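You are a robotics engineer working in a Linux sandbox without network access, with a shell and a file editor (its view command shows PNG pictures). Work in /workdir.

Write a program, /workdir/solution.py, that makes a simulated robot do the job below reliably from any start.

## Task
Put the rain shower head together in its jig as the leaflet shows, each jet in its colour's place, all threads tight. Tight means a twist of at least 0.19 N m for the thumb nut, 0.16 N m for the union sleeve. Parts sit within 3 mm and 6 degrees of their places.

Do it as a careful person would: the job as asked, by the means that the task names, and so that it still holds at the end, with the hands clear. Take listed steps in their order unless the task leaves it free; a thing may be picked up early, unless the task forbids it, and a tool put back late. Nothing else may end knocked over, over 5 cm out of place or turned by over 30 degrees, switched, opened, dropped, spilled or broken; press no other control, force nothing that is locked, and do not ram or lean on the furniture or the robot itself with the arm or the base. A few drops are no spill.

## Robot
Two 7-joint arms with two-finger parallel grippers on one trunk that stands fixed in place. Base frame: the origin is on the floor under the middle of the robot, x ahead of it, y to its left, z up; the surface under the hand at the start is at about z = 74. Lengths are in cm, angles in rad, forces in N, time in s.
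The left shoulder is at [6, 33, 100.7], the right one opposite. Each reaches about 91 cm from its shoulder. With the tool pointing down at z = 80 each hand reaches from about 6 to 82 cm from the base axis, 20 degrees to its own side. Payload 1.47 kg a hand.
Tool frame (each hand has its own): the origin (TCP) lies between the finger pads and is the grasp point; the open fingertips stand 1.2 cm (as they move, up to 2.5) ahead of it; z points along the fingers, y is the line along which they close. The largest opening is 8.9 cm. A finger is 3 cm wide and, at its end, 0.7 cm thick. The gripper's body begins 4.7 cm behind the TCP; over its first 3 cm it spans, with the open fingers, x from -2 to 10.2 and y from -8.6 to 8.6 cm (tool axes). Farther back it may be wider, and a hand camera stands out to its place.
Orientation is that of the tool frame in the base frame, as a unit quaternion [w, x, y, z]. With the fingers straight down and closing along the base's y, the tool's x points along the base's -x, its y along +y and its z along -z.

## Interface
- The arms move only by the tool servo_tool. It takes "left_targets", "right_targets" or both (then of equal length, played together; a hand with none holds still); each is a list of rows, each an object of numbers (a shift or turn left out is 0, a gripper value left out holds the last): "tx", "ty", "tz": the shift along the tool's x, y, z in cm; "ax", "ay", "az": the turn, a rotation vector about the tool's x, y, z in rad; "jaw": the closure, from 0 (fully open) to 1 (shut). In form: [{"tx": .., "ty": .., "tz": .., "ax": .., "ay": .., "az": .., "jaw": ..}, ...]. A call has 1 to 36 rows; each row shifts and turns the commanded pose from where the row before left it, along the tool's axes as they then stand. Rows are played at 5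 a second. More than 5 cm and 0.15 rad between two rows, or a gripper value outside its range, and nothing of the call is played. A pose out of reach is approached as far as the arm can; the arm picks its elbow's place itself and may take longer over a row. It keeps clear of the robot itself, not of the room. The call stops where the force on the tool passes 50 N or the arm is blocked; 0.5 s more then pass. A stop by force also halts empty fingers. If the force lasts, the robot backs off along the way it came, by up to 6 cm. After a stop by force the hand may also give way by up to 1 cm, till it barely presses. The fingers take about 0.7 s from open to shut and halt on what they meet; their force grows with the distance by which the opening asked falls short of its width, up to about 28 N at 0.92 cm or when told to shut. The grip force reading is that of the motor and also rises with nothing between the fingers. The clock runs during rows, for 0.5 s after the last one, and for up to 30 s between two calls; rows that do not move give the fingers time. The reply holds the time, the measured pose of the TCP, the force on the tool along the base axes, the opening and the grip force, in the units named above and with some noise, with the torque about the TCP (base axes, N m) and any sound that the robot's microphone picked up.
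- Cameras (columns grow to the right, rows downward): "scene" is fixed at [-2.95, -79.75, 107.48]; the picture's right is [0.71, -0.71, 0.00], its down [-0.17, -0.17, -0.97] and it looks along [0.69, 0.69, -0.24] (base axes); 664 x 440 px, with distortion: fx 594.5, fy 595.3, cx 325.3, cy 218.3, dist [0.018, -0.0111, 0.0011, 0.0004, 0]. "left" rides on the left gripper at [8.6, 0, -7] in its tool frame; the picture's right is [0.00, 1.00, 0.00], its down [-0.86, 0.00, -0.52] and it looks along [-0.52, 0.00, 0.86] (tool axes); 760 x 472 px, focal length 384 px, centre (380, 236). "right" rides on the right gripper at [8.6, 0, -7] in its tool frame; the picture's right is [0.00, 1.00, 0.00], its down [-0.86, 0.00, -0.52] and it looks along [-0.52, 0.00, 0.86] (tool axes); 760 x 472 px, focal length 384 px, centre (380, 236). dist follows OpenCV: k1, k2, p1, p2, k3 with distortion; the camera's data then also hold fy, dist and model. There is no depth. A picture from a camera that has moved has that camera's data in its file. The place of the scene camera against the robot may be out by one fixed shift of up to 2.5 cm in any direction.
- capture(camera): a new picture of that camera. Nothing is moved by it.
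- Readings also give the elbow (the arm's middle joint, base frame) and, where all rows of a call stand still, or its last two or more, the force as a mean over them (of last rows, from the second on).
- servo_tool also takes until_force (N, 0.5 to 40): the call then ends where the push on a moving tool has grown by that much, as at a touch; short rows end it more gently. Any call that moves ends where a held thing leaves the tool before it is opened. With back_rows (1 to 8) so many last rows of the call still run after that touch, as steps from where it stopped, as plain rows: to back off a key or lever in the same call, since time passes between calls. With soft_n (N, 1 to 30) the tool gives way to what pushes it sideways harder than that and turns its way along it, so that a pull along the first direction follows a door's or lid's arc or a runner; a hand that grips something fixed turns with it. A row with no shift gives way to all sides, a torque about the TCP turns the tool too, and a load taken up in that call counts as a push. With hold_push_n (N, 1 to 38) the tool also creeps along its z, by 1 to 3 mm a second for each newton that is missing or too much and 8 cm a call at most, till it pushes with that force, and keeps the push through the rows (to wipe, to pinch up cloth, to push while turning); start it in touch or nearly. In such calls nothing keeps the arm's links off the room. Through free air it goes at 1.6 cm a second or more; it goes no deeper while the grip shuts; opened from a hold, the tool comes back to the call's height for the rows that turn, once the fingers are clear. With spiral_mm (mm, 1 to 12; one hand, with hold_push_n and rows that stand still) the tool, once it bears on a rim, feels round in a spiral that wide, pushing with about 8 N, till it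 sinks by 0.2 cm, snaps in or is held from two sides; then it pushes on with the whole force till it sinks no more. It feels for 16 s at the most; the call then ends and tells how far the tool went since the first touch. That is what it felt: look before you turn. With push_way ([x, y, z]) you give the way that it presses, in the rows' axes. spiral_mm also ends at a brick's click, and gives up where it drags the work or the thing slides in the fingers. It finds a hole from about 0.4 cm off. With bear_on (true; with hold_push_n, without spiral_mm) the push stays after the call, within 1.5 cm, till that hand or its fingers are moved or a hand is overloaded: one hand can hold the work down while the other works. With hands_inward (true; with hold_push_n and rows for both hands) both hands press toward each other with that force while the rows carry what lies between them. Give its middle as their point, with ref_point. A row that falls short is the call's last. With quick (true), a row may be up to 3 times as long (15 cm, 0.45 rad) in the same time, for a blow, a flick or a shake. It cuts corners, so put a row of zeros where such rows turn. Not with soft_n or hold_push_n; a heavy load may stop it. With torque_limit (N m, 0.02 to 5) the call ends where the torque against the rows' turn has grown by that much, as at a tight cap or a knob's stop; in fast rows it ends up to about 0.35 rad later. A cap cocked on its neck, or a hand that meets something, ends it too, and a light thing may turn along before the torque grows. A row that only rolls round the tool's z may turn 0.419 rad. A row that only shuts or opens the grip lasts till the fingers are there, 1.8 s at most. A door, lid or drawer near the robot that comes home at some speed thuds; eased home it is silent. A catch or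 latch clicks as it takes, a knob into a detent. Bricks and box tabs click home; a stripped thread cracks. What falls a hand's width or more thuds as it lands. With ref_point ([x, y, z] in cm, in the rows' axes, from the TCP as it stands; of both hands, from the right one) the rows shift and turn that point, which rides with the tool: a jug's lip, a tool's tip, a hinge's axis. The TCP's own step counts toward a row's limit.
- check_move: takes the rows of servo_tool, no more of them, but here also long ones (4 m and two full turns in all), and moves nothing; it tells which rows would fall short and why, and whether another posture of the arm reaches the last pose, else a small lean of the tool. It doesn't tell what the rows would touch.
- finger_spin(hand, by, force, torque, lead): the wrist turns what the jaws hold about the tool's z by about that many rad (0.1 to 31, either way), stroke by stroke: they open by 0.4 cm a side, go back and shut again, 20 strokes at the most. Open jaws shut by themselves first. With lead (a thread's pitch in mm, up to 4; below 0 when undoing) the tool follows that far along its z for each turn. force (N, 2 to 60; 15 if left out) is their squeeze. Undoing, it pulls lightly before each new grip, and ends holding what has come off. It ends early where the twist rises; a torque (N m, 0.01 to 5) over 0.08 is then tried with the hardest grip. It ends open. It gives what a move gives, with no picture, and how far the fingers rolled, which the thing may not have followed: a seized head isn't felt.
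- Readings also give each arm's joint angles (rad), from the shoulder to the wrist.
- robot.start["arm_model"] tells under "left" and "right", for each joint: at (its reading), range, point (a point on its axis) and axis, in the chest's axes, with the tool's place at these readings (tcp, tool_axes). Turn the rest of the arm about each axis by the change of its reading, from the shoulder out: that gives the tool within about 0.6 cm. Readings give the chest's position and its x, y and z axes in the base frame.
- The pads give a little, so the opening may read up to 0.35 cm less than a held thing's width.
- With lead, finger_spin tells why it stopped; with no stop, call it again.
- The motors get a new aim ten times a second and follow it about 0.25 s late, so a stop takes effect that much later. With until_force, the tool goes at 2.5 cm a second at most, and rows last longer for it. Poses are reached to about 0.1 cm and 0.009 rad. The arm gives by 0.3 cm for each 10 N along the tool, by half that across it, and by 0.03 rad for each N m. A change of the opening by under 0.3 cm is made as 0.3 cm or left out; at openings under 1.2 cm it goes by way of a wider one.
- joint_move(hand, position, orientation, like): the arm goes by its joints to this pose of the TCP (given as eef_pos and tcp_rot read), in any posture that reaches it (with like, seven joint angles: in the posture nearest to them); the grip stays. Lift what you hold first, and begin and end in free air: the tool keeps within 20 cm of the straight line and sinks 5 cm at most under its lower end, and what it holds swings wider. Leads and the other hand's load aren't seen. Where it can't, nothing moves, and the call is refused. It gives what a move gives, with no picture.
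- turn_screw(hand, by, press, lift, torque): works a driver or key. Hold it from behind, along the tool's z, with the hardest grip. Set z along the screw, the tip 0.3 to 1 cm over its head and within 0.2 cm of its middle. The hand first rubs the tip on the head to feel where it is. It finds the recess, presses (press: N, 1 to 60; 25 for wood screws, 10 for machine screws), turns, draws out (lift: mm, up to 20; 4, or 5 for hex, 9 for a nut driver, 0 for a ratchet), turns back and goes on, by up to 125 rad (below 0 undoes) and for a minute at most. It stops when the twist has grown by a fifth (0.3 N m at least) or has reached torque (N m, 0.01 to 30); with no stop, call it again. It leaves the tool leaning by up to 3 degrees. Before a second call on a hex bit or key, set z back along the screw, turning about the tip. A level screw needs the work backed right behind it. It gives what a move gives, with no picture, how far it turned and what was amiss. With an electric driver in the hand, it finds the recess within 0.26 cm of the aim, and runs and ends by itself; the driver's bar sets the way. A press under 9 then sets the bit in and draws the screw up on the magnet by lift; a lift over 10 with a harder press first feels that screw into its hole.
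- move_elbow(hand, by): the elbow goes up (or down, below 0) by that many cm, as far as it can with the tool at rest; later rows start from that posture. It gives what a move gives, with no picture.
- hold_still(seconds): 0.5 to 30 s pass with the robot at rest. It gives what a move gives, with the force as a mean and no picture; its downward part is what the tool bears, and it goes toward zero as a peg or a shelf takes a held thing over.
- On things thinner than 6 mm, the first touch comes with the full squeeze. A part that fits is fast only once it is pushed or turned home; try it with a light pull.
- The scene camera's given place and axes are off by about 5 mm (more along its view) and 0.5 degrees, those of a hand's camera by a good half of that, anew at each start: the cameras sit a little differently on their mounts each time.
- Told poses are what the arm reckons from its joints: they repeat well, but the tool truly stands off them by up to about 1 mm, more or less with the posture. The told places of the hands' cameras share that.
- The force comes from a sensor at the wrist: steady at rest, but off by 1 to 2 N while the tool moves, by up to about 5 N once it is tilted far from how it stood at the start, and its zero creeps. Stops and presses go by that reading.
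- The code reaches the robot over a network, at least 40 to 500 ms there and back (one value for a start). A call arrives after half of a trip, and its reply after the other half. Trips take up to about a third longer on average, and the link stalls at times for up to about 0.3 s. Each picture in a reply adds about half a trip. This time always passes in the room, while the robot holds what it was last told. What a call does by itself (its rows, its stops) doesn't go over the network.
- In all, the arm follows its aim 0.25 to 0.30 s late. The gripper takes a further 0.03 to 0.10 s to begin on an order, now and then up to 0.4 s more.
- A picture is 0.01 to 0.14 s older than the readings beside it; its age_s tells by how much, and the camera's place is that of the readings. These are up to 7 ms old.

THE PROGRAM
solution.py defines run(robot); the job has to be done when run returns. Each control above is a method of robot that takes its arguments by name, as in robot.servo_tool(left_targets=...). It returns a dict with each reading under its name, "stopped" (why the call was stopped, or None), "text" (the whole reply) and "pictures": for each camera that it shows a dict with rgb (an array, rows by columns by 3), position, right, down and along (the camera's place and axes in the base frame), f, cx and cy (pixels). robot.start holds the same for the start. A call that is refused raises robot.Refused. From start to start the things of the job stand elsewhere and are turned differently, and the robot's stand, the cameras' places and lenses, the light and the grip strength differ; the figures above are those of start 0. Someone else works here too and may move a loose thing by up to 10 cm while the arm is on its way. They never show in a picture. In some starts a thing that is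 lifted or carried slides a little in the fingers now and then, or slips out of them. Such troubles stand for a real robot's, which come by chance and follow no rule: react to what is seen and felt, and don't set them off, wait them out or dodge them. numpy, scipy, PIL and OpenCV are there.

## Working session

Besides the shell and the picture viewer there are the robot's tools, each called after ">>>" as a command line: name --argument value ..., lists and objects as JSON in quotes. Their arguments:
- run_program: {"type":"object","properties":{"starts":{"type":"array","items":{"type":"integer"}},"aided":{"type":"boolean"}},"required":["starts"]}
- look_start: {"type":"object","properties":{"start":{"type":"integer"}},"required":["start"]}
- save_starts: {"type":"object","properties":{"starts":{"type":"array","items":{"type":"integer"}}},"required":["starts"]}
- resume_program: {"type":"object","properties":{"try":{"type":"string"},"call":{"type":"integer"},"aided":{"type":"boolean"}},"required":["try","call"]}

Start 0 reads:
t: 0.0
left_eef_pos: [42.32, 18.67, 102.89]
left_tcp_rot: [0.0, -0.001, 1.0, 0.0]
left_ft_force: [0.0, 0.0, 0.0]
left_torque: [0.0, 0.0, 0.0]
left_gripper_width: 8.89
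left_gripper_force: 0.0
left_joint angles: [0.677, -0.309, -0.264, 2.166, -0.082, 1.276, -2.691]
left_elbow: [3.7, 36.6, 130.19]
right_eef_pos: [43.5, -15.72, 99.7]
right_tcp_rot: [0.0, -0.001, 1.0, 0.0]
right_ft_force: [0.0, 0.0, 0.0]
right_torque: [0.0, 0.0, 0.0]
right_gripper_width: 8.89
right_gripper_force: 0.1
right_joint angles: [1.454, -0.358, -0.909, 2.164, -0.298, 1.218, -2.459]
right_elbow: [9.32, -40.72, 129.29]
chest position: [0.01, 0.0, 100.71]
chest axes: [[1.0, 0.0004, 0.0], [-0.0004, 1.0, 0.0], [0.0, 0.0, 1.0]]
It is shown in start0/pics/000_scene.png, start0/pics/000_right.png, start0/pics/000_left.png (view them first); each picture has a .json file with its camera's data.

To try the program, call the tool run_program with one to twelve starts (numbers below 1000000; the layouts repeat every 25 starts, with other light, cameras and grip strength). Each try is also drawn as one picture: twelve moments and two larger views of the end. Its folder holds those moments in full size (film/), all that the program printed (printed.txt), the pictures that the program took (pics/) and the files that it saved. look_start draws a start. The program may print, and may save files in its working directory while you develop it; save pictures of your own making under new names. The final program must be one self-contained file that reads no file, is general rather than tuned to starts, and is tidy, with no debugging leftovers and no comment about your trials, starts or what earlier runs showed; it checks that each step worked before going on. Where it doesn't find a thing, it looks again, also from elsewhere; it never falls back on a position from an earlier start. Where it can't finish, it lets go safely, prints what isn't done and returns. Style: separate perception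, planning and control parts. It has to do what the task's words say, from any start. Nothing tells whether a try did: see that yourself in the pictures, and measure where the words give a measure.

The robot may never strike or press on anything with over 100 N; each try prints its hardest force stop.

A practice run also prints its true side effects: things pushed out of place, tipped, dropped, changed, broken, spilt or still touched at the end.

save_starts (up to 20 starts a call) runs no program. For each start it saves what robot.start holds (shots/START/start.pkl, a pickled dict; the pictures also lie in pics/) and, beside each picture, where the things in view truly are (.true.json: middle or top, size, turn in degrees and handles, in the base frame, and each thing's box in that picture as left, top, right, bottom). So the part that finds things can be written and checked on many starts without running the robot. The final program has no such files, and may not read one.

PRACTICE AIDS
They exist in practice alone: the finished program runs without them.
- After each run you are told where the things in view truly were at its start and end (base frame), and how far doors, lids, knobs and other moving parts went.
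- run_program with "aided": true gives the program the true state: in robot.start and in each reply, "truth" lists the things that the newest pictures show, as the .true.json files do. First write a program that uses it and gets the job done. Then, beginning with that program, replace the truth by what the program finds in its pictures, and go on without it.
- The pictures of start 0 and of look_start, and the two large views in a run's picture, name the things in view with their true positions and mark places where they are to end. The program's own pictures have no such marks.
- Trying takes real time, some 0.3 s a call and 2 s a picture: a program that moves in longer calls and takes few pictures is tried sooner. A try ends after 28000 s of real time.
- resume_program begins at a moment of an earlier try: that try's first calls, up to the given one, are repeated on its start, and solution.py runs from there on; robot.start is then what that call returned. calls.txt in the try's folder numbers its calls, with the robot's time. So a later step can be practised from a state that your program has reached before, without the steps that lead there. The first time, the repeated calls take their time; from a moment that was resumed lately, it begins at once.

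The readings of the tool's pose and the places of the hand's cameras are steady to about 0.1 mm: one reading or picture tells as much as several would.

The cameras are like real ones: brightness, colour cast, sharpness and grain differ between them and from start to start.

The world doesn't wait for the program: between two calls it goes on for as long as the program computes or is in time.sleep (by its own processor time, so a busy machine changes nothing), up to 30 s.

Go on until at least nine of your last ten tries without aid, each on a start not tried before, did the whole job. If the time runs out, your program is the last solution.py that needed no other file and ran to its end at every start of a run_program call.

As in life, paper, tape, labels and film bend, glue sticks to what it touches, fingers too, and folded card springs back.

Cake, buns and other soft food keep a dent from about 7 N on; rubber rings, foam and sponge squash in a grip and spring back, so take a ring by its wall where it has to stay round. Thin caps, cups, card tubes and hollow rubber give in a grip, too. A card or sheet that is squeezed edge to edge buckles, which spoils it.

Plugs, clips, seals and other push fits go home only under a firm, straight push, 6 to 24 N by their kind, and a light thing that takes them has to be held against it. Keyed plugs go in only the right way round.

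```bash
cd /workdir; ls -laR . | head -50; cat start0/pics/*.json; nproc; free -g; python3 -c "import cv2, scipy, numpy; print(cv2.__version__, scipy.__version__, numpy.__version__)"
```

```text
.:
total 16
drwxr-xr-x  4 agent agent 4096 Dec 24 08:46 .
drwxr-xr-x 22 root  root  4096 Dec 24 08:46 ..
drwxr-xr-x  2 agent agent 4096 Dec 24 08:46 pics
drwxr-xr-x  3 agent agent 4096 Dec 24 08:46 start0

./pics:
total 8
drwxr-xr-x 2 agent agent 4096 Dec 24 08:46 .
drwxr-xr-x 4 agent agent 4096 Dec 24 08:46 ..

./start0:
total 12
drwxr-xr-x 3 agent agent 4096 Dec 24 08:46 .
drwxr-xr-x 4 agent agent 4096 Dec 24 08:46 ..
drwxr-xr-x 2 agent agent 4096 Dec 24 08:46 pics

./start0/pics:
total 1196
drwxr-xr-x 2 agent agent   4096 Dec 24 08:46 .
drwxr-xr-x 3 agent agent   4096 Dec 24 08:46 ..
-rw-r--r-- 1 agent agent    194 Jan  1  1970 000_left.json
-rw-r--r-- 1 agent agent 402543 Jan  1  1970 000_left.png
-rw-r--r-- 1 agent agent    194 Jan  1  1970 000_right.json
-rw-r--r-- 1 agent agent 427052 Jan  1  1970 000_right.png
-rw-r--r-- 1 agent agent    273 Jan  1  1970 000_scene.json
-rw-r--r-- 1 agent agent 365914 Jan  1  1970 000_scene.png
{"position": [33.71, 18.58, 109.96], "right": [-0.0003, 1.0, 0.0007], "down": [0.8559, -0.0001, 0.5171], "along": [0.5171, 0.0007, -0.8559], "f": 383.7, "cx": 380.0, "cy": 236.0, "age_s": 0.035}{"position": [34.79, -15.7, 106.66], "right": [-0.0003, 1.0, 0.0009], "down": [0.8556, -0.0001, 0.5176], "along": [0.5176, 0.0009, -0.8556], "f": 383.7, "cx": 380.0, "cy": 236.0, "age_s": 0.017}{"position": [-2.95, -79.75, 107.48], "right": [0.707, -0.7072, 0.0], "down": [-0.1668, -0.1668, -0.9718], "along": [0.6873, 0.6871, -0.2359], "f": 594.5, "cx": 325.3, "cy": 218.3, "fy": 595.3, "dist": [0.018, -0.0111, 0.0011, 0.0004, 0], "model": "radial", "age_s": 0.042}2
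               total        used        free      shared  buff/cache   available
Mem:               3           0           3           0           0           3
Swap:              0           0           0
4.12.0 1.16.1 2.3.5
```

View /workdir/start0/pics/000_scene.png

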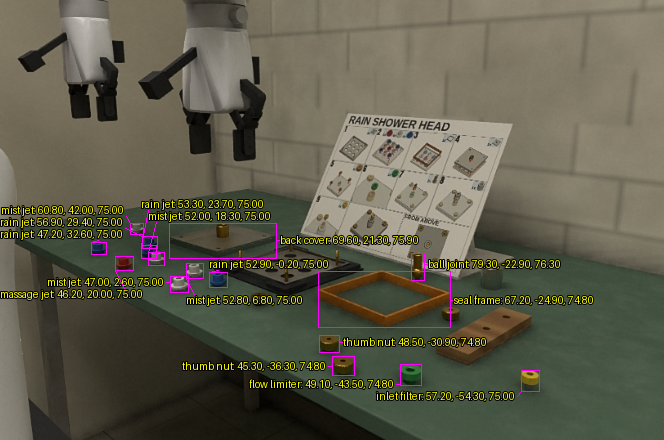

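View /workdir/start0/pics/000_right.png

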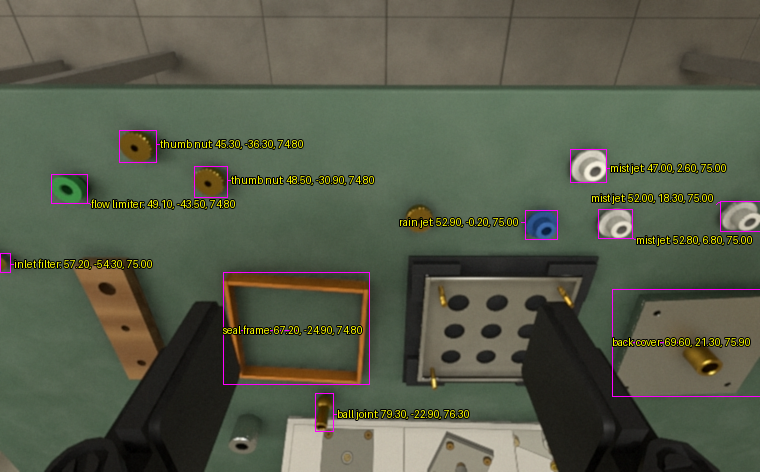

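View /workdir/start0/pics/000_left.png

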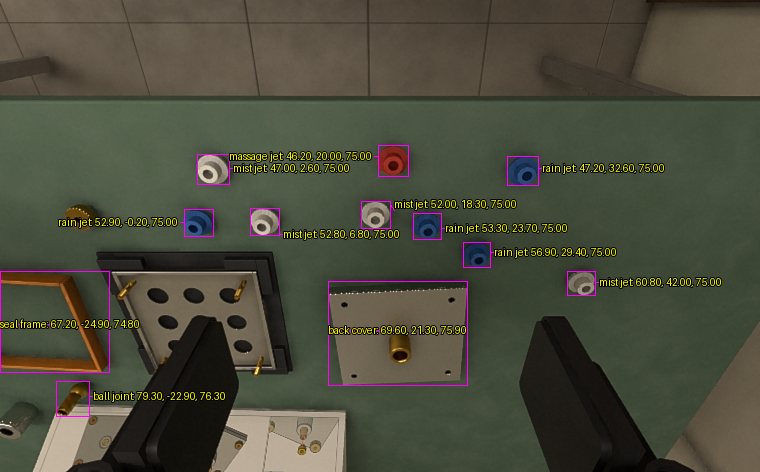

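>>> save_starts --starts '[0,1,2,3,4,5,6,7,8,9,10,11,12,13,14,15,16,17,18,19]'

```text
shots/0: start.pkl, pics/000_scene.true.json, pics/000_right.true.json, pics/000_left.true.json
shots/1: start.pkl, pics/000_scene.true.json, pics/000_right.true.json, pics/000_left.true.json
shots/2: start.pkl, pics/000_scene.true.json, pics/000_right.true.json, pics/000_left.true.json
shots/3: start.pkl, pics/000_scene.true.json, pics/000_right.true.json, pics/000_left.true.json
shots/4: start.pkl, pics/000_scene.true.json, pics/000_right.true.json, pics/000_left.true.json
shots/5: start.pkl, pics/000_scene.true.json, pics/000_right.true.json, pics/000_left.true.json
shots/6: start.pkl, pics/000_scene.true.json, pics/000_right.true.json, pics/000_left.true.json
shots/7: start.pkl, pics/000_scene.true.json, pics/000_right.true.json, pics/000_left.true.json
shots/8: start.pkl, pics/000_scene.true.json, pics/000_right.true.json, pics/000_left.true.json
shots/9: start.pkl, pics/000_scene.true.json, pics/000_right.true.json, pics/000_left.true.json
shots/10: start.pkl, pics/000_scene.true.json, pics/000_right.true.json, pics/000_left.true.json
shots/11: start.pkl, pics/000_scene.true.json, pics/000_right.true.json, pics/000_left.true.json
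shots/12: start.pkl, pics/000_scene.true.json, pics/000_right.true.json, pics/000_left.true.json
shots/13: start.pkl, pics/000_scene.true.json, pics/000_right.true.json, pics/000_left.true.json
shots/14: start.pkl, pics/000_scene.true.json, pics/000_right.true.json, pics/000_left.true.json
shots/15: start.pkl, pics/000_scene.true.json, pics/000_right.true.json, pics/000_left.true.json
shots/16: start.pkl, pics/000_scene.true.json, pics/000_right.true.json, pics/000_left.true.json
shots/17: start.pkl, pics/000_scene.true.json, pics/000_right.true.json, pics/000_left.true.json
shots/18: start.pkl, pics/000_scene.true.json, pics/000_right.true.json, pics/000_left.true.json
shots/19: start.pkl, pics/000_scene.true.json, pics/000_right.true.json, pics/000_left.true.json
```

```bash
cd /workdir; ls -R shots | head -30; for f in shots/0/pics/*.true.json; do echo $f; cat $f; echo; done
```

```text
shots:
0
1
10
11
12
13
14
15
16
17
18
19
2
3
4
5
6
7
8
9

shots/0:
pics
start.pkl

shots/0/pics:
000_left.json
000_left.png
000_left.true.json
shots/0/pics/000_left.true.json
{"time_s": 0.0, "things": [{"name": "rain jet", "centre": [47.2, 32.6, 75.0], "size": [2.9, 2.9, 2.0], "yaw": -116.0, "tilt": 0, "foot_top_z": [74.0, 76.0], "box": [507, 156, 538, 185]}, {"name": "mist jet", "centre": [47.0, 2.6, 75.0], "size": [2.9, 2.9, 2.0], "yaw": 56.0, "tilt": 0, "foot_top_z": [74.0, 76.0], "box": [197, 154, 229, 184]}, {"name": "rain jet", "centre": [52.9, -0.2, 75.0], "size": [2.9, 2.9, 2.0], "yaw": -140.0, "tilt": 0, "foot_top_z": [74.0, 76.0], "box": [184, 209, 213, 236]}, {"name": "mist jet", "centre": [52.8, 6.8, 75.0], "size": [2.9, 2.9, 2.0], "yaw": 92.0, "tilt": 0, "foot_top_z": [74.0, 76.0], "box": [250, 208, 279, 235]}, {"name": "massage jet", "centre": [46.2, 20.0, 75.0], "size":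 [2.9, 2.9, 2.0], "yaw": 33.0, "tilt": 0, "foot_top_z": [74.0, 76.0], "box": [378, 145, 408, 176]}, {"name": "mist jet", "centre": [52.0, 18.3, 75.0], "size": [2.9, 2.9, 2.0], "yaw": -176.0, "tilt": 0, "foot_top_z": [74.0, 76.0], "box": [361, 201, 390, 228]}, {"name": "rain jet", "centre": [56.9, 29.4, 75.0], "size": [2.9, 2.9, 2.0], "yaw": -160.0, "tilt": 0, "foot_top_z": [74.0, 76.0], "box": [463, 242, 490, 267]}, {"name": "mist jet", "centre": [60.8, 42.0, 75.0], "size": [2.9, 2.9, 2.0], "yaw": -113.0, "tilt": 0, "foot_top_z": [74.0, 76.0], "box": [567, 271, 595, 295]}, {"name": "rain jet", "centre": [53.3, 23.7, 75.0], "size": [2.9, 2.9, 2.0], "yaw": 150.0, "tilt": 0, "foot_top_z": [74.0, 76.0], "box": [413, 213, 441, 239]}, {"name": "seal frame", "centre": [67.2, -24.9, 74.8], "size": [14.9, 14.9, 1.6], "yaw": -94.0, "tilt": 0, "foot_top_z": [74.0, 75.6], "box": [0, 271, 109, 372]}, {"name": "back cover", "centre": [69.6, 21.3, 75.9], "size": [16.0, 16.0, 3.8], "yaw": 93.0, "tilt": 0, "foot_top_z": [74.0, 77.8], "box": [328, 281, 467, 385]}, {"name": "flow limiter", "centre": [49.1, -43.5, 74.8], "size": [2.5, 2.5, 1.6], "yaw": -130.0, "tilt": 0, "foot_top_z": [74.0, 75.6]}, {"name": "ball joint", "centre": [79.3, -22.9, 76.3], "size": [2.1, 2.1, 4.7], "yaw": -105.0, "tilt": 0, "foot_top_z": [74.0, 78.7], "box": [56, 381, 89, 416]}, {"name": "inlet filter", "centre": [57.2, -54.3, 75.0], "size": [1.9, 1.9, 2.0], "yaw": -144.0, "tilt": 0, "foot_top_z": [74.0, 76.0]}, {"name": "thumb nut", "centre": [45.3, -36.3, 74.8], "size": [2.5, 2.5, 1.5], "yaw": -9.0, "tilt": 0, "foot_top_z": [74.0, 75.5]}, {"name": "thumb nut", "centre": [48.5, -30.9, 74.8], "size": [2.5, 2.5, 1.5], "yaw": -112.0, "tilt": 0, "foot_top_z": [74.0, 75.5]}]}
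shots/0/pics/000_right.true.json
{"time_s": 0.0, "things": [{"name": "rain jet", "centre": [47.2, 32.6, 75.0], "size": [2.9, 2.9, 2.0], "yaw": -116.0, "tilt": 0, "foot_top_z": [74.0, 76.0]}, {"name": "mist jet", "centre": [47.0, 2.6, 75.0], "size": [2.9, 2.9, 2.0], "yaw": 56.0, "tilt": 0, "foot_top_z": [74.0, 76.0], "box": [570, 149, 606, 182]}, {"name": "rain jet", "centre": [52.9, -0.2, 75.0], "size": [2.9, 2.9, 2.0], "yaw": -140.0, "tilt": 0, "foot_top_z": [74.0, 76.0], "box": [525, 210, 557, 239]}, {"name": "mist jet", "centre": [52.8, 6.8, 75.0], "size": [2.9, 2.9, 2.0], "yaw": 92.0, "tilt": 0, "foot_top_z": [74.0, 76.0], "box": [598, 209, 632, 238]}, {"name": "massage jet", "centre": [46.2, 20.0, 75.0], "size": [2.9, 2.9, 2.0], "yaw": 33.0, "tilt": 0, "foot_top_z": [74.0, 76.0]}, {"name": "mist jet", "centre": [52.0, 18.3, 75.0], "size": [2.9, 2.9, 2.0], "yaw": -176.0, "tilt": 0, "foot_top_z": [74.0, 76.0], "box": [720, 201, 760, 231]}, {"name": "rain jet", "centre": [56.9, 29.4, 75.0], "size": [2.9, 2.9, 2.0], "yaw": -160.0, "tilt": 0, "foot_top_z": [74.0, 76.0]}, {"name": "mist jet", "centre": [60.8, 42.0, 75.0], "size": [2.9, 2.9, 2.0], "yaw": -113.0, "tilt": 0, "foot_top_z": [74.0, 76.0]}, {"name": "rain jet", "centre": [53.3, 23.7, 75.0], "size": [2.9, 2.9, 2.0], "yaw": 150.0, "tilt": 0, "foot_top_z": [74.0, 76.0]}, {"name": "seal frame", "centre": [67.2, -24.9, 74.8], "size": [14.9, 14.9, 1.6], "yaw": -94.0, "tilt": 0, "foot_top_z": [74.0, 75.6], "box": [223, 272, 369, 384]}, {"name": "back cover", "centre": [69.6, 21.3, 75.9], "size": [16.0, 16.0, 3.8], "yaw": 93.0, "tilt": 0, "foot_top_z": [74.0, 77.8], "box": [612, 289, 760, 396]}, {"name": "flow limiter", "centre": [49.1, -43.5, 74.8], "size": [2.5, 2.5, 1.6], "yaw": -130.0, "tilt": 0, "foot_top_z": [74.0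, 75.6], "box": [51, 174, 87, 203]}, {"name": "ball joint", "centre": [79.3, -22.9, 76.3], "size": [2.1, 2.1, 4.7], "yaw": -105.0, "tilt": 0, "foot_top_z": [74.0, 78.7], "box": [315, 393, 333, 431]}, {"name": "inlet filter", "centre": [57.2, -54.3, 75.0], "size": [1.9, 1.9, 2.0], "yaw": -144.0, "tilt": 0, "foot_top_z": [74.0, 76.0], "box": [0, 253, 10, 272]}, {"name": "thumb nut", "centre": [45.3, -36.3, 74.8], "size": [2.5, 2.5, 1.5], "yaw": -9.0, "tilt": 0, "foot_top_z": [74.0, 75.5], "box": [119, 130, 156, 162]}, {"name": "thumb nut", "centre": [48.5, -30.9, 74.8], "size": [2.5, 2.5, 1.5], "yaw": -112.0, "tilt": 0, "foot_top_z": [74.0, 75.5], "box": [194, 166, 227, 197]}]}
shots/0/pics/000_scene.true.json
{"time_s": 0.0, "things": [{"name": "rain jet", "centre": [47.2, 32.6, 75.0], "size": [2.9, 2.9, 2.0], "yaw": -116.0, "tilt": 0, "foot_top_z": [74.0, 76.0], "box": [91, 242, 106, 254]}, {"name": "mist jet", "centre": [47.0, 2.6, 75.0], "size": [2.9, 2.9, 2.0], "yaw": 56.0, "tilt": 0, "foot_top_z": [74.0, 76.0], "box": [170, 276, 188, 292]}, {"name": "rain jet", "centre": [52.9, -0.2, 75.0], "size": [2.9, 2.9, 2.0], "yaw": -140.0, "tilt": 0, "foot_top_z": [74.0, 76.0], "box": [209, 272, 227, 287]}, {"name": "mist jet", "centre": [52.8, 6.8, 75.0], "size": [2.9, 2.9, 2.0], "yaw": 92.0, "tilt": 0, "foot_top_z": [74.0, 76.0], "box": [186, 263, 203, 278]}, {"name": "massage jet", "centre": [46.2, 20.0, 75.0], "size": [2.9, 2.9, 2.0], "yaw": 33.0, "tilt": 0, "foot_top_z": [74.0, 76.0], "box": [115, 256, 133, 270]}, {"name": "mist jet", "centre": [52.0, 18.3, 75.0], "size": [2.9, 2.9, 2.0], "yaw": -176.0, "tilt": 0, "foot_top_z": [74.0, 76.0], "box": [148, 252, 164, 265]}, {"name": "rain jet", "centre": [56.9, 29.4, 75.0], "size": [2.9, 2.9, 2.0], "yaw": -160.0, "tilt": 0,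 "foot_top_z": [74.0, 76.0], "box": [142, 236, 157, 248]}, {"name": "mist jet", "centre": [60.8, 42.0, 75.0], "size": [2.9, 2.9, 2.0], "yaw": -113.0, "tilt": 0, "foot_top_z": [74.0, 76.0], "box": [130, 223, 143, 234]}, {"name": "rain jet", "centre": [53.3, 23.7, 75.0], "size": [2.9, 2.9, 2.0], "yaw": 150.0, "tilt": 0, "foot_top_z": [74.0, 76.0], "box": [141, 245, 156, 258]}, {"name": "seal frame", "centre": [67.2, -24.9, 74.8], "size": [14.9, 14.9, 1.6], "yaw": -94.0, "tilt": 0, "foot_top_z": [74.0, 75.6], "box": [318, 271, 450, 327]}, {"name": "back cover", "centre": [69.6, 21.3, 75.9], "size": [16.0, 16.0, 3.8], "yaw": 93.0, "tilt": 0, "foot_top_z": [74.0, 77.8], "box": [169, 223, 276, 258]}, {"name": "flow limiter", "centre": [49.1, -43.5, 74.8], "size": [2.5, 2.5, 1.6], "yaw": -130.0, "tilt": 0, "foot_top_z": [74.0, 75.6], "box": [400, 364, 421, 385]}, {"name": "ball joint", "centre": [79.3, -22.9, 76.3], "size": [2.1, 2.1, 4.7], "yaw": -105.0, "tilt": 0, "foot_top_z": [74.0, 78.7], "box": [411, 253, 424, 280]}, {"name": "inlet filter", "centre": [57.2, -54.3, 75.0], "size": [1.9, 1.9, 2.0], "yaw": -144.0, "tilt": 0, "foot_top_z": [74.0, 76.0], "box": [521, 370, 539, 391]}, {"name": "thumb nut", "centre": [45.3, -36.3, 74.8], "size": [2.5, 2.5, 1.5], "yaw": -9.0, "tilt": 0, "foot_top_z": [74.0, 75.5], "box": [332, 356, 354, 375]}, {"name": "thumb nut", "centre": [48.5, -30.9, 74.8], "size": [2.5, 2.5, 1.5], "yaw": -112.0, "tilt": 0, "foot_top_z": [74.0, 75.5], "box": [319, 335, 339, 352]}]}
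```

```bash
cd /workdir; python3 -c "
import pickle,json,glob
d=pickle.load(open('shots/0/start.pkl','rb'))
for k,v in d.items():
    if k=='pictures':
        for c,p in v.items(): print(c,{a:(b.shape if a=='rgb' else b) for a,b in p.items()})
    else: print(k,v)
for s in range(20):
    th={}
    for c in ['left','right','scene']:
        for t in json.load(open(f'shots/{s}/pics/000_{c}.true.json'))['things']:
            th[(t['name'],tuple(t['centre']))]=t
    print(s,len(th))
    for k,t in sorted(th.items()): print('   ',t['name'],t['centre'],t['size'],t['yaw'],t['tilt'],t['foot_top_z'])
    if s>4: break
"
python3 -c "
import cv2,numpy as np
for c in ['scene','left','right']:
    ims=[cv2.resize(cv2.imread(f'/workdir/shots/{s}/pics/000_{c}.png'),(600,390)) for s in range(12)]
    cv2.imwrite(f'/workdir/pics/m_{c}.png',np.vstack([np.hstack(ims[i:i+3]) for i in range(0,12,3)]))
im=cv2.imread('/workdir/shots/0/pics/000_scene.png')
cv2.imwrite('/workdir/pics/leaf0.png',cv2.resize(im[100:290,290:530],None,fx=5,fy=5,interpolation=cv2.INTER_CUBIC))
"
```

```text
stopped None
text t: 0.0
left_eef_pos: [42.32, 18.67, 102.89]
left_tcp_rot: [0.0, -0.001, 1.0, 0.0]
left_ft_force: [0.0, 0.0, 0.0]
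left_torque: [0.0, 0.0, 0.0]
left_gripper_width: 8.89
left_gripper_force: 0.0
left_joint angles: [0.677, -0.309, -0.264, 2.166, -0.082, 1.276, -2.691]
left_elbow: [3.7, 36.6, 130.19]
right_eef_pos: [43.5, -15.72, 99.7]
right_tcp_rot: [0.0, -0.001, 1.0, 0.0]
right_ft_force: [0.0, 0.0, 0.0]
right_torque: [0.0, 0.0, 0.0]
right_gripper_width: 8.89
right_gripper_force: 0.1
right_joint angles: [1.454, -0.358, -0.909, 2.164, -0.298, 1.218, -2.459]
right_elbow: [9.32, -40.72, 129.29]
chest position: [0.01, 0.0, 100.71]
chest axes: [[1.0, 0.0004, 0.0], [-0.0004, 1.0, 0.0], [0.0, 0.0, 1.0]]
t 0.0
left_eef_pos [42.32, 18.67, 102.89]
left_tcp_rot [0.0, -0.001, 1.0, 0.0]
left_ft_force [0.0, 0.0, 0.0]
left_torque [0.0, 0.0, 0.0]
left_gripper_width 8.89
left_gripper_force 0.0
left_joint angles [0.677, -0.309, -0.264, 2.166, -0.082, 1.276, -2.691]
left_elbow [3.7, 36.6, 130.19]
right_eef_pos [43.5, -15.72, 99.7]
right_tcp_rot [0.0, -0.001, 1.0, 0.0]
right_ft_force [0.0, 0.0, 0.0]
right_torque [0.0, 0.0, 0.0]
right_gripper_width 8.89
right_gripper_force 0.1
right_joint angles [1.454, -0.358, -0.909, 2.164, -0.298, 1.218, -2.459]
right_elbow [9.32, -40.72, 129.29]
chest position [0.01, 0.0, 100.71]
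chest axes [[1.0, 0.0004, 0.0], [-0.0004, 1.0, 0.0], [0.0, 0.0, 1.0]]
scene {'position': array([ -2.95, -79.75, 107.48]), 'right': array([ 0.707 , -0.7072,  0.    ]), 'down': array([-0.1668, -0.1668, -0.9718]), 'along': array([ 0.6873,  0.6871, -0.2359]), 'f': 594.5, 'cx': 325.3, 'cy': 218.3, 'fy': 595.3, 'dist': array([ 0.018 , -0.0111,  0.0011,  0.0004,  0.    ]), 'model': 'radial', 'age_s': 0.042, 'rgb': (440, 664, 3)}
right {'position': array([ 34.79, -15.7 , 106.66]), 'right': array([-3.e-04,  1.e+00,  9.e-04]), 'down': array([ 8.556e-01, -1.000e-04,  5.176e-01]), 'along': array([ 0.5176,  0.0009, -0.8556]), 'f': 383.7, 'cx': 380.0, 'cy': 236.0, 'age_s': 0.017, 'rgb': (472, 760, 3)}
left {'position': array([ 33.71,  18.58, 109.96]), 'right': array([-3.e-04,  1.e+00,  7.e-04]), 'down': array([ 8.559e-01, -1.000e-04,  5.171e-01]), 'along': array([ 5.171e-01,  7.000e-04, -8.559e-01]), 'f': 383.7, 'cx': 380.0, 'cy': 236.0, 'age_s': 0.035, 'rgb': (472, 760, 3)}
arm_model {'left': {'at': [0.67771, -0.30857, -0.26407, 2.16578, -0.08255, 1.27549, -2.69147], 'range': [[-3.05433, 3.05433], [-2.02458, 2.05949], [-3.05433, 3.05433], [-0.05236, 3.15905], [-3.05433, 3.05433], [-1.65806, 3.10669], [-3.05433, 3.05433]], 'point': [[6.0, 33.0, 0.0], [6.0, 33.0, 0.0], [-0.93, 38.58, 27.92], [3.69, 36.62, 29.46], [35.5, 21.98, 26.87], [35.5, 21.98, 26.87], [42.34, 18.67, 17.17]], 'axis': [[0.0, 0.0, -1.0], [0.627, 0.779, 0.0], [0.2366, -0.1904, -0.9528], [0.4115, 0.908, -0.0793], [-0.8615, 0.4159, 0.2912], [0.4346, 0.9006, -0.0005], [0.0004, 0.0003, 1.0]], 'slides': [False, False, False, False, False, False, False], 'tcp': [42.33, 18.67, 2.19], 'tool_axes': [[-1.0, -0.0006, 0.0004], [-0.0006, 1.0, -0.0003], [-0.0004, -0.0003, -1.0]]}, 'right': {'at': [1.45368, -0.35762, -0.90862, 2.16491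, -0.29863, 1.21754, -2.45917], 'range': [[-3.05433, 3.05433], [-2.02458, 2.05949], [-3.05433, 3.05433], [-0.05236, 3.15905], [-3.05433, 3.05433], [-1.65806, 3.10669], [-3.05433, 3.05433]], 'point': [[6.0, -33.0, 0.0], [6.0, -33.0, 0.0], [4.8, -43.18, 27.45], [9.27, -40.67, 28.58], [37.62, -20.53, 23.68], [37.62, -20.53, 23.68], [43.51, -15.74, 13.98]], 'axis': [[0.0, 0.0, 1.0], [-0.9931, 0.1169, 0.0], [-0.0409, -0.3476, 0.9368], [-0.5243, 0.8055, 0.276], [0.7277, 0.5922, -0.346], [-0.6312, 0.7756, 0.0], [0.0, 0.0, -1.0]], 'slides': [False, False, False, False, False, False, False], 'tcp': [43.51, -15.74, -1.0], 'tool_axes': [[-1.0, -0.0007, 0.0], [-0.0007, 1.0, 0.0], [0.0, 0.0, -1.0]]}}
0 16
    back cover [69.6, 21.3, 75.9] [16.0, 16.0, 3.8] 93.0 0 [74.0, 77.8]
    ball joint [79.3, -22.9, 76.3] [2.1, 2.1, 4.7] -105.0 0 [74.0, 78.7]
    flow limiter [49.1, -43.5, 74.8] [2.5, 2.5, 1.6] -130.0 0 [74.0, 75.6]
    inlet filter [57.2, -54.3, 75.0] [1.9, 1.9, 2.0] -144.0 0 [74.0, 76.0]
    massage jet [46.2, 20.0, 75.0] [2.9, 2.9, 2.0] 33.0 0 [74.0, 76.0]
    mist jet [47.0, 2.6, 75.0] [2.9, 2.9, 2.0] 56.0 0 [74.0, 76.0]
    mist jet [52.0, 18.3, 75.0] [2.9, 2.9, 2.0] -176.0 0 [74.0, 76.0]
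    mist jet [52.8, 6.8, 75.0] [2.9, 2.9, 2.0] 92.0 0 [74.0, 76.0]
    mist jet [60.8, 42.0, 75.0] [2.9, 2.9, 2.0] -113.0 0 [74.0, 76.0]
    rain jet [47.2, 32.6, 75.0] [2.9, 2.9, 2.0] -116.0 0 [74.0, 76.0]
    rain jet [52.9, -0.2, 75.0] [2.9, 2.9, 2.0] -140.0 0 [74.0, 76.0]
    rain jet [53.3, 23.7, 75.0] [2.9, 2.9, 2.0] 150.0 0 [74.0, 76.0]
    rain jet [56.9, 29.4, 75.0] [2.9, 2.9, 2.0] -160.0 0 [74.0, 76.0]
    seal frame [67.2, -24.9, 74.8] [14.9, 14.9, 1.6] -94.0 0 [74.0, 75.6]
    thumb nut [45.3, -36.3, 74.8] [2.5, 2.5, 1.5] -9.0 0 [74.0, 75.5]
    thumb nut [48.5, -30.9, 74.8] [2.5, 2.5, 1.5] -112.0 0 [74.0, 75.5]
1 16
    back cover [67.1, 19.8, 75.9] [16.0, 16.0, 3.8] -83.0 0 [74.0, 77.8]
    ball joint [53.4, -37.9, 76.3] [2.1, 2.1, 4.7] 135.0 0 [74.0, 78.7]
    flow limiter [53.3, -56.8, 74.8] [2.5, 2.5, 1.6] -138.0 0 [74.0, 75.6]
    inlet filter [78.2, -26.4, 75.0] [1.9, 1.9, 2.0] 31.0 0 [74.0, 76.0]
    massage jet [52.4, 23.3, 75.0] [2.9, 2.9, 2.0] 102.0 0 [74.0, 76.0]
    mist jet [45.7, 10.8, 75.0] [2.9, 2.9, 2.0] -46.0 0 [74.0, 76.0]
    mist jet [46.4, 19.2, 75.0] [2.9, 2.9, 2.0] -10.0 0 [74.0, 76.0]
    mist jet [52.3, -14.0, 75.0] [2.9, 2.9, 2.0] -163.0 0 [74.0, 76.0]
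    mist jet [54.8, 30.8, 75.0] [2.9, 2.9, 2.0] 106.0 0 [74.0, 76.0]
    rain jet [44.8, -39.4, 75.0] [2.9, 2.9, 2.0] -173.0 0 [74.0, 76.0]
    rain jet [46.2, -9.6, 75.0] [2.9, 2.9, 2.0] 66.0 0 [74.0, 76.0]
    rain jet [48.6, -21.5, 75.0] [2.9, 2.9, 2.0] 92.0 0 [74.0, 76.0]
    rain jet [74.2, 5.6, 75.0] [2.9, 2.9, 2.0] -93.0 0 [74.0, 76.0]
    seal frame [65.4, -28.6, 74.8] [14.9, 14.9, 1.6] -170.0 0 [74.0, 75.6]
    thumb nut [50.7, -27.9, 74.8] [2.5, 2.5, 1.5] 4.0 0 [74.0, 75.5]
    thumb nut [65.4, -41.5, 74.8] [2.5, 2.5, 1.5] -166.0 0 [74.0, 75.5]
2 16
    back cover [75.1, 35.3, 75.9] [16.0, 16.0, 3.8] -44.0 0 [74.0, 77.8]
    ball joint [61.6, -9.0, 76.3] [2.1, 2.1, 4.7] -173.0 0 [74.0, 78.7]
    flow limiter [59.6, -26.7, 74.8] [2.5, 2.5, 1.6] 105.0 0 [74.0, 75.6]
    inlet filter [51.3, -5.2, 75.0] [1.9, 1.9, 2.0] 102.0 0 [74.0, 76.0]
    massage jet [51.7, 56.4, 75.0] [2.9, 2.9, 2.0] -124.0 0 [74.0, 76.0]
    mist jet [52.0, -15.6, 75.0] [2.9, 2.9, 2.0] 140.0 0 [74.0, 76.0]
    mist jet [55.3, 49.9, 75.0] [2.9, 2.9, 2.0] -166.0 0 [74.0, 76.0]
    mist jet [55.5, 15.9, 75.0] [2.9, 2.9, 2.0] -133.0 0 [74.0, 76.0]
    mist jet [60.0, 38.0, 75.0] [2.9, 2.9, 2.0] -105.0 0 [74.0, 76.0]
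    rain jet [49.5, 15.1, 75.0] [2.9, 2.9, 2.0] -56.0 0 [74.0, 76.0]
    rain jet [51.5, 22.1, 75.0] [2.9, 2.9, 2.0] 81.0 0 [74.0, 76.0]
    rain jet [55.6, 7.1, 75.0] [2.9, 2.9, 2.0] -60.0 0 [74.0, 76.0]
    rain jet [85.6, -5.4, 75.0] [2.9, 2.9, 2.0] 108.0 0 [74.0, 76.0]
    seal frame [75.4, -23.5, 74.8] [14.9, 14.9, 1.6] 169.0 0 [74.0, 75.6]
    thumb nut [55.2, -21.4, 74.8] [2.5, 2.5, 1.5] 90.0 0 [74.0, 75.5]
    thumb nut [57.8, -2.6, 74.8] [2.5, 2.5, 1.5] -115.0 0 [74.0, 75.5]
3 16
    back cover [63.5, 25.6, 75.9] [16.0, 16.0, 3.8] 84.0 0 [74.0, 77.8]
    ball joint [66.3, -50.3, 75.0] [2.1, 2.1, 4.7] 176.0 96 [73.2, 76.7]
    flow limiter [50.7, -18.6, 74.8] [2.5, 2.5, 1.6] -171.0 0 [74.0, 75.6]
    inlet filter [42.0, -31.4, 75.0] [1.9, 1.9, 2.0] -110.0 0 [74.0, 76.0]
    massage jet [46.9, 13.7, 75.0] [2.9, 2.9, 2.0] -37.0 0 [74.0, 76.0]
    mist jet [40.9, 29.5, 75.0] [2.9, 2.9, 2.0] 50.0 0 [74.0, 76.0]
    mist jet [46.3, 4.6, 75.0] [2.9, 2.9, 2.0] -82.0 0 [74.0, 76.0]
    mist jet [47.6, 20.0, 75.0] [2.9, 2.9, 2.0] -96.0 0 [74.0, 76.0]
    mist jet [49.8, 32.6, 75.0] [2.9, 2.9, 2.0] -87.0 0 [74.0, 76.0]
    rain jet [43.5, -5.2, 75.0] [2.9, 2.9, 2.0] 165.0 0 [74.0, 76.0]
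    rain jet [49.9, 25.9, 75.0] [2.9, 2.9, 2.0] 66.0 0 [74.0, 76.0]
    rain jet [55.7, 44.6, 75.0] [2.9, 2.9, 2.0] 17.0 0 [74.0, 76.0]
    rain jet [58.0, -12.0, 75.0] [2.9, 2.9, 2.0] -170.0 0 [74.0, 76.0]
    seal frame [62.9, -26.4, 74.8] [14.9, 14.9, 1.6] -95.0 0 [74.0, 75.6]
    thumb nut [48.6, -6.4, 74.8] [2.5, 2.5, 1.5] -48.0 0 [74.0, 75.5]
    thumb nut [69.4, -13.7, 74.8] [2.5, 2.5, 1.5] 147.0 0 [74.0, 75.5]
4 16
    back cover [65.1, 28.8, 75.9] [16.0, 16.0, 3.8] -21.0 0 [74.0, 77.8]
    ball joint [44.3, -49.7, 76.3] [2.1, 2.1, 4.7] -120.0 0 [74.0, 78.7]
    flow limiter [65.4, -57.8, 74.8] [2.5, 2.5, 1.6] 37.0 0 [74.0, 75.6]
    inlet filter [75.9, -15.9, 75.0] [1.9, 1.9, 2.0] 113.0 0 [74.0, 76.0]
    massage jet [44.4, 39.9, 75.0] [2.9, 2.9, 2.0] 59.0 0 [74.0, 76.0]
    mist jet [41.4, 13.2, 75.0] [2.9, 2.9, 2.0] 174.0 0 [74.0, 76.0]
    mist jet [48.5, 24.8, 75.0] [2.9, 2.9, 2.0] 45.0 0 [74.0, 76.0]
    mist jet [49.4, -7.8, 75.0] [2.9, 2.9, 2.0] 45.0 0 [74.0, 76.0]
    mist jet [55.1, 14.1, 75.0] [2.9, 2.9, 2.0] 160.0 0 [74.0, 76.0]
    rain jet [39.4, -21.6, 75.0] [2.9, 2.9, 2.0] 85.0 0 [74.0, 76.0]
    rain jet [46.0, 46.1, 75.0] [2.9, 2.9, 2.0] -19.0 0 [74.0, 76.0]
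    rain jet [47.7, 18.6, 75.0] [2.9, 2.9, 2.0] 162.0 0 [74.0, 76.0]
    rain jet [67.5, 11.7, 75.0] [2.9, 2.9, 2.0] 167.0 0 [74.0, 76.0]
    seal frame [59.8, -24.2, 74.8] [14.9, 14.9, 1.6] 177.0 0 [74.0, 75.6]
    thumb nut [46.5, -44.1, 74.8] [2.5, 2.5, 1.5] -107.0 0 [74.0, 75.5]
    thumb nut [47.6, -26.3, 74.8] [2.5, 2.5, 1.5] -21.0 0 [74.0, 75.5]
5 16
    back cover [81.5, 23.8, 75.9] [16.0, 16.0, 3.8] 9.0 0 [74.0, 77.8]
    ball joint [71.3, -56.9, 76.3] [2.1, 2.1, 4.7] 135.0 0 [74.0, 78.7]
    flow limiter [88.1, -46.0, 74.8] [2.5, 2.5, 1.6] 124.0 0 [74.0, 75.6]
    inlet filter [48.4, -39.4, 75.0] [1.9, 1.9, 2.0] 180.0 0 [74.0, 76.0]
    massage jet [52.2, 23.9, 75.0] [2.9, 2.9, 2.0] 0.0 0 [74.0, 76.0]
    mist jet [46.8, -15.4, 75.0] [2.9, 2.9, 2.0] -61.0 0 [74.0, 76.0]
    mist jet [54.6, 6.2, 75.0] [2.9, 2.9, 2.0] 14.0 0 [74.0, 76.0]
    mist jet [59.2, 17.2, 75.0] [2.9, 2.9, 2.0] -145.0 0 [74.0, 76.0]
    mist jet [76.5, 7.7, 75.0] [2.9, 2.9, 2.0] 76.0 0 [74.0, 76.0]
    rain jet [48.1, 4.9, 75.0] [2.9, 2.9, 2.0] -172.0 0 [74.0, 76.0]
    rain jet [50.1, 32.4, 75.0] [2.9, 2.9, 2.0] -2.0 0 [74.0, 76.0]
    rain jet [67.3, 22.9, 75.0] [2.9, 2.9, 2.0] 146.0 0 [74.0, 76.0]
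    rain jet [70.2, 5.8, 75.0] [2.9, 2.9, 2.0] 153.0 0 [74.0, 76.0]
    seal frame [68.2, -31.9, 74.8] [14.9, 14.9, 1.6] -10.0 0 [74.0, 75.6]
    thumb nut [45.6, -2.7, 74.8] [2.5, 2.5, 1.5] -28.0 0 [74.0, 75.5]
    thumb nut [50.4, -8.8, 74.8] [2.5, 2.5, 1.5] -167.0 0 [74.0, 75.5]
```

View /workdir/pics/m_scene.png

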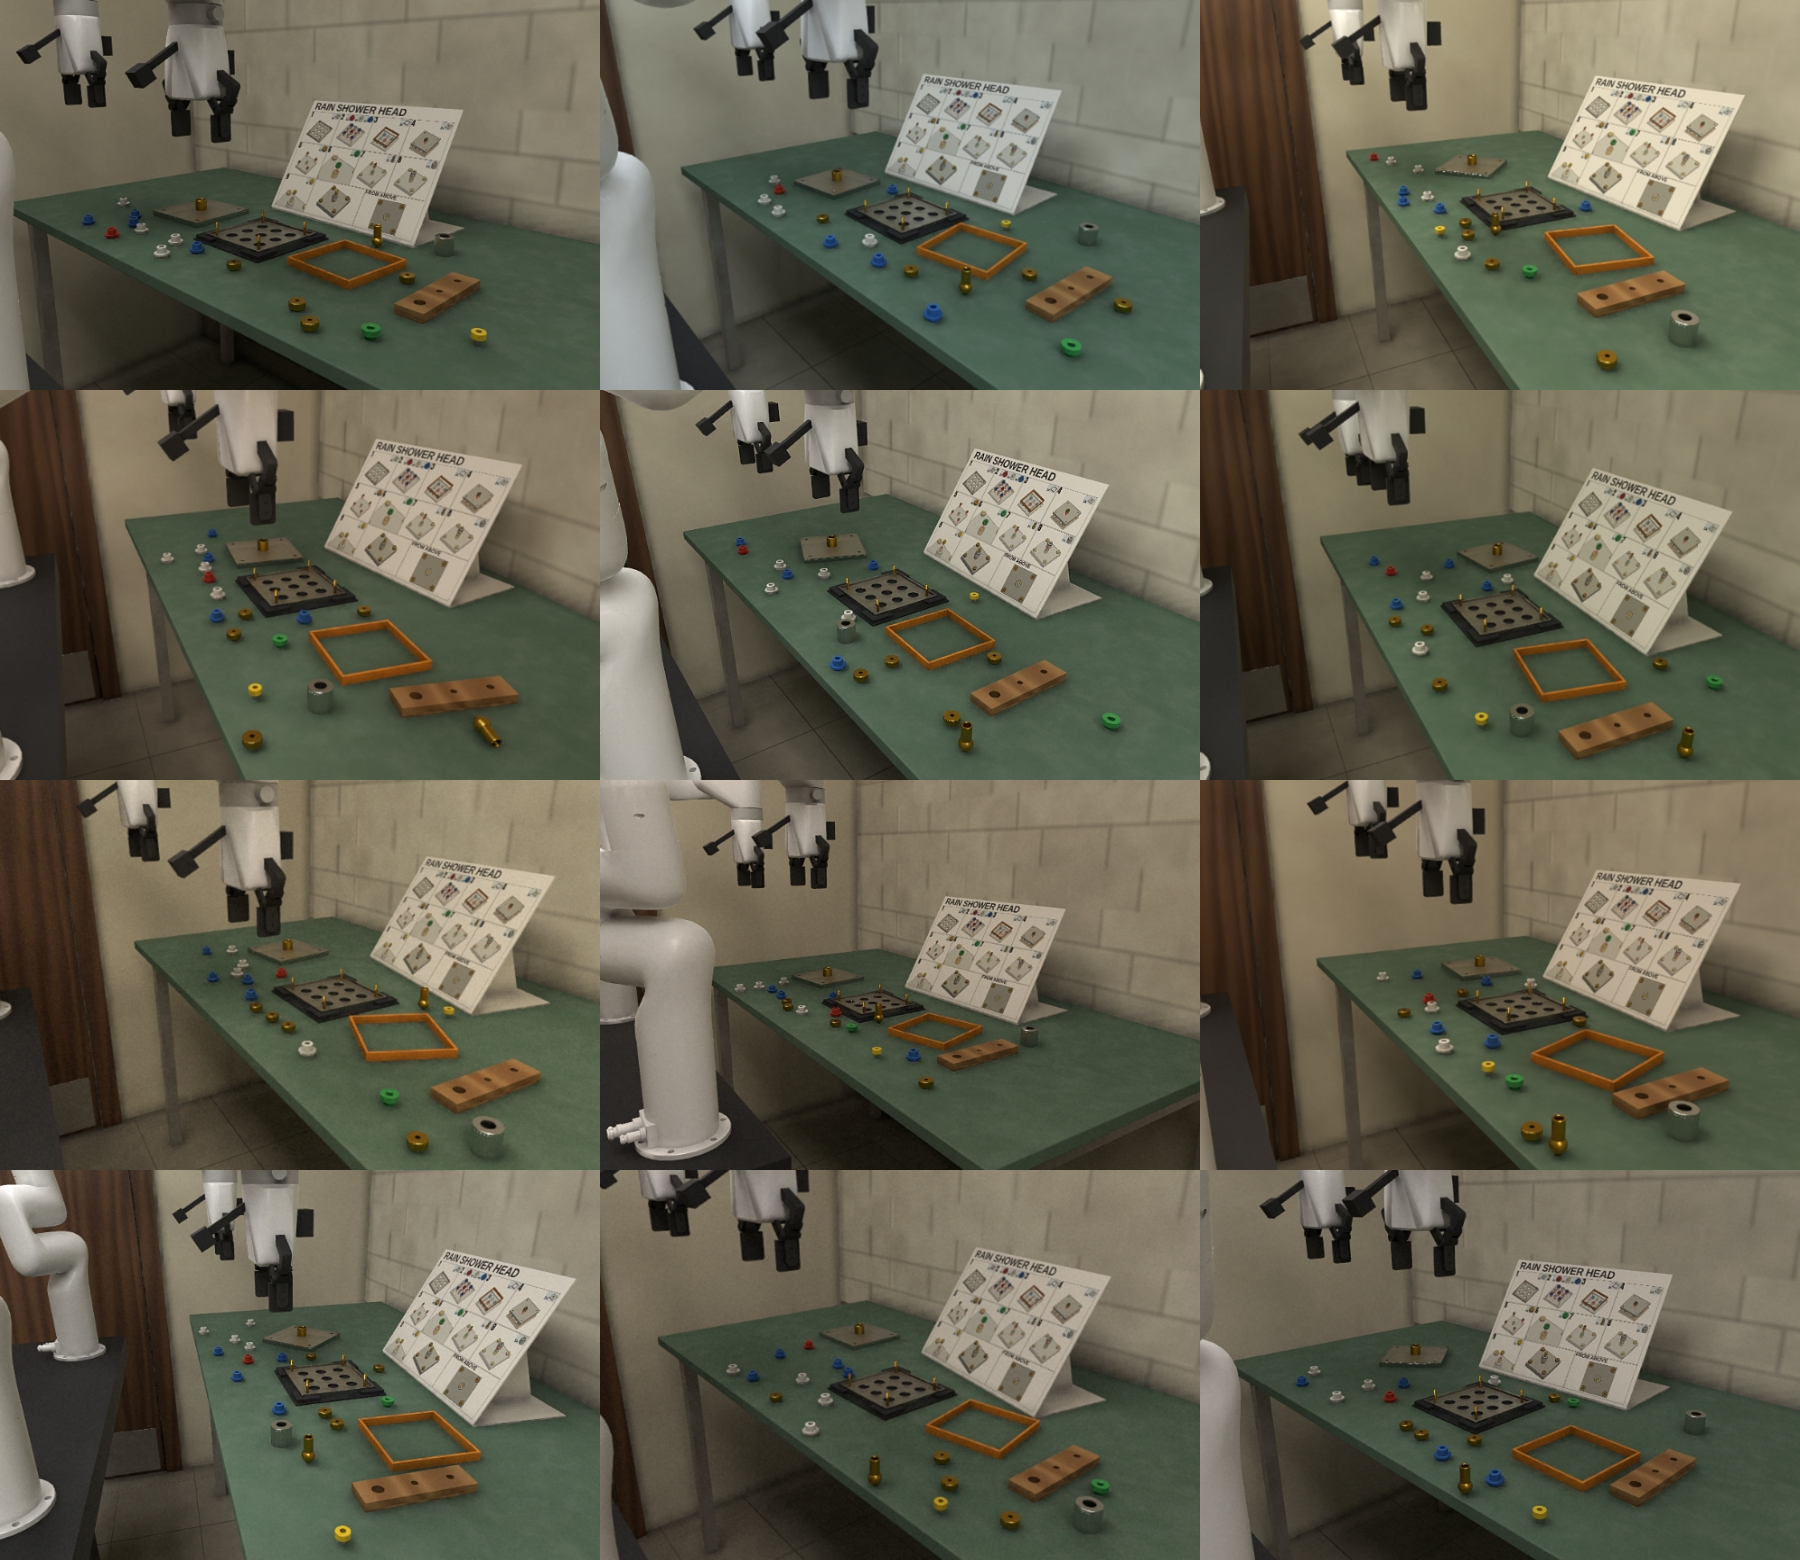

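View /workdir/pics/leaf0.png

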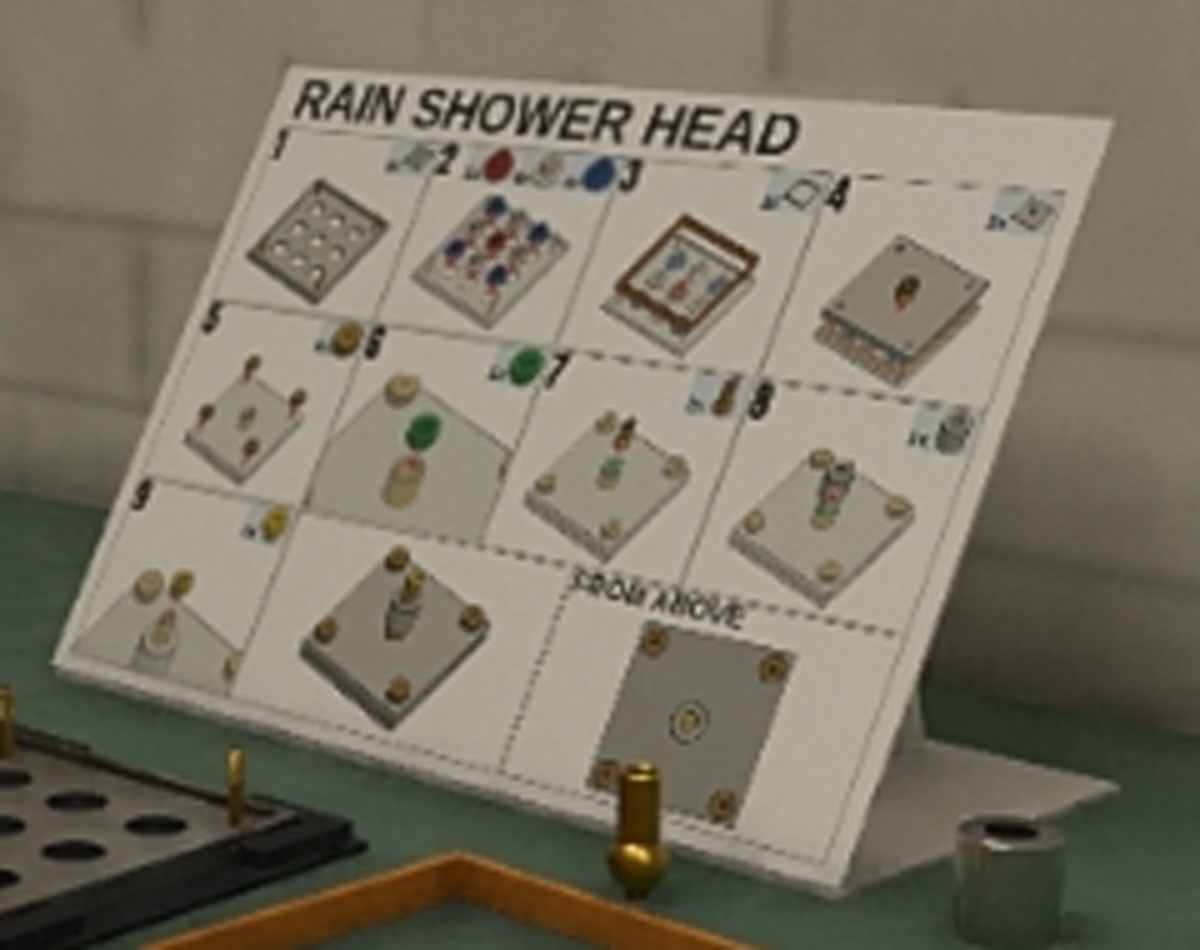

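>>> save_starts --starts '[20,21,22,23,24,25,26,27,28,29,53,78]'

```text
shots/20: start.pkl, pics/000_scene.true.json, pics/000_right.true.json, pics/000_left.true.json
shots/21: start.pkl, pics/000_scene.true.json, pics/000_right.true.json, pics/000_left.true.json
shots/22: start.pkl, pics/000_scene.true.json, pics/000_right.true.json, pics/000_left.true.json
shots/23: start.pkl, pics/000_scene.true.json, pics/000_right.true.json, pics/000_left.true.json
shots/24: start.pkl, pics/000_scene.true.json, pics/000_right.true.json, pics/000_left.true.json
shots/25: start.pkl, pics/000_scene.true.json, pics/000_right.true.json, pics/000_left.true.json
shots/26: start.pkl, pics/000_scene.true.json, pics/000_right.true.json, pics/000_left.true.json
shots/27: start.pkl, pics/000_scene.true.json, pics/000_right.true.json, pics/000_left.true.json
shots/28: start.pkl, pics/000_scene.true.json, pics/000_right.true.json, pics/000_left.true.json
shots/29: start.pkl, pics/000_scene.true.json, pics/000_right.true.json, pics/000_left.true.json
shots/53: start.pkl, pics/000_scene.true.json, pics/000_right.true.json, pics/000_left.true.json
shots/78: start.pkl, pics/000_scene.true.json, pics/000_right.true.json, pics/000_left.true.json
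```

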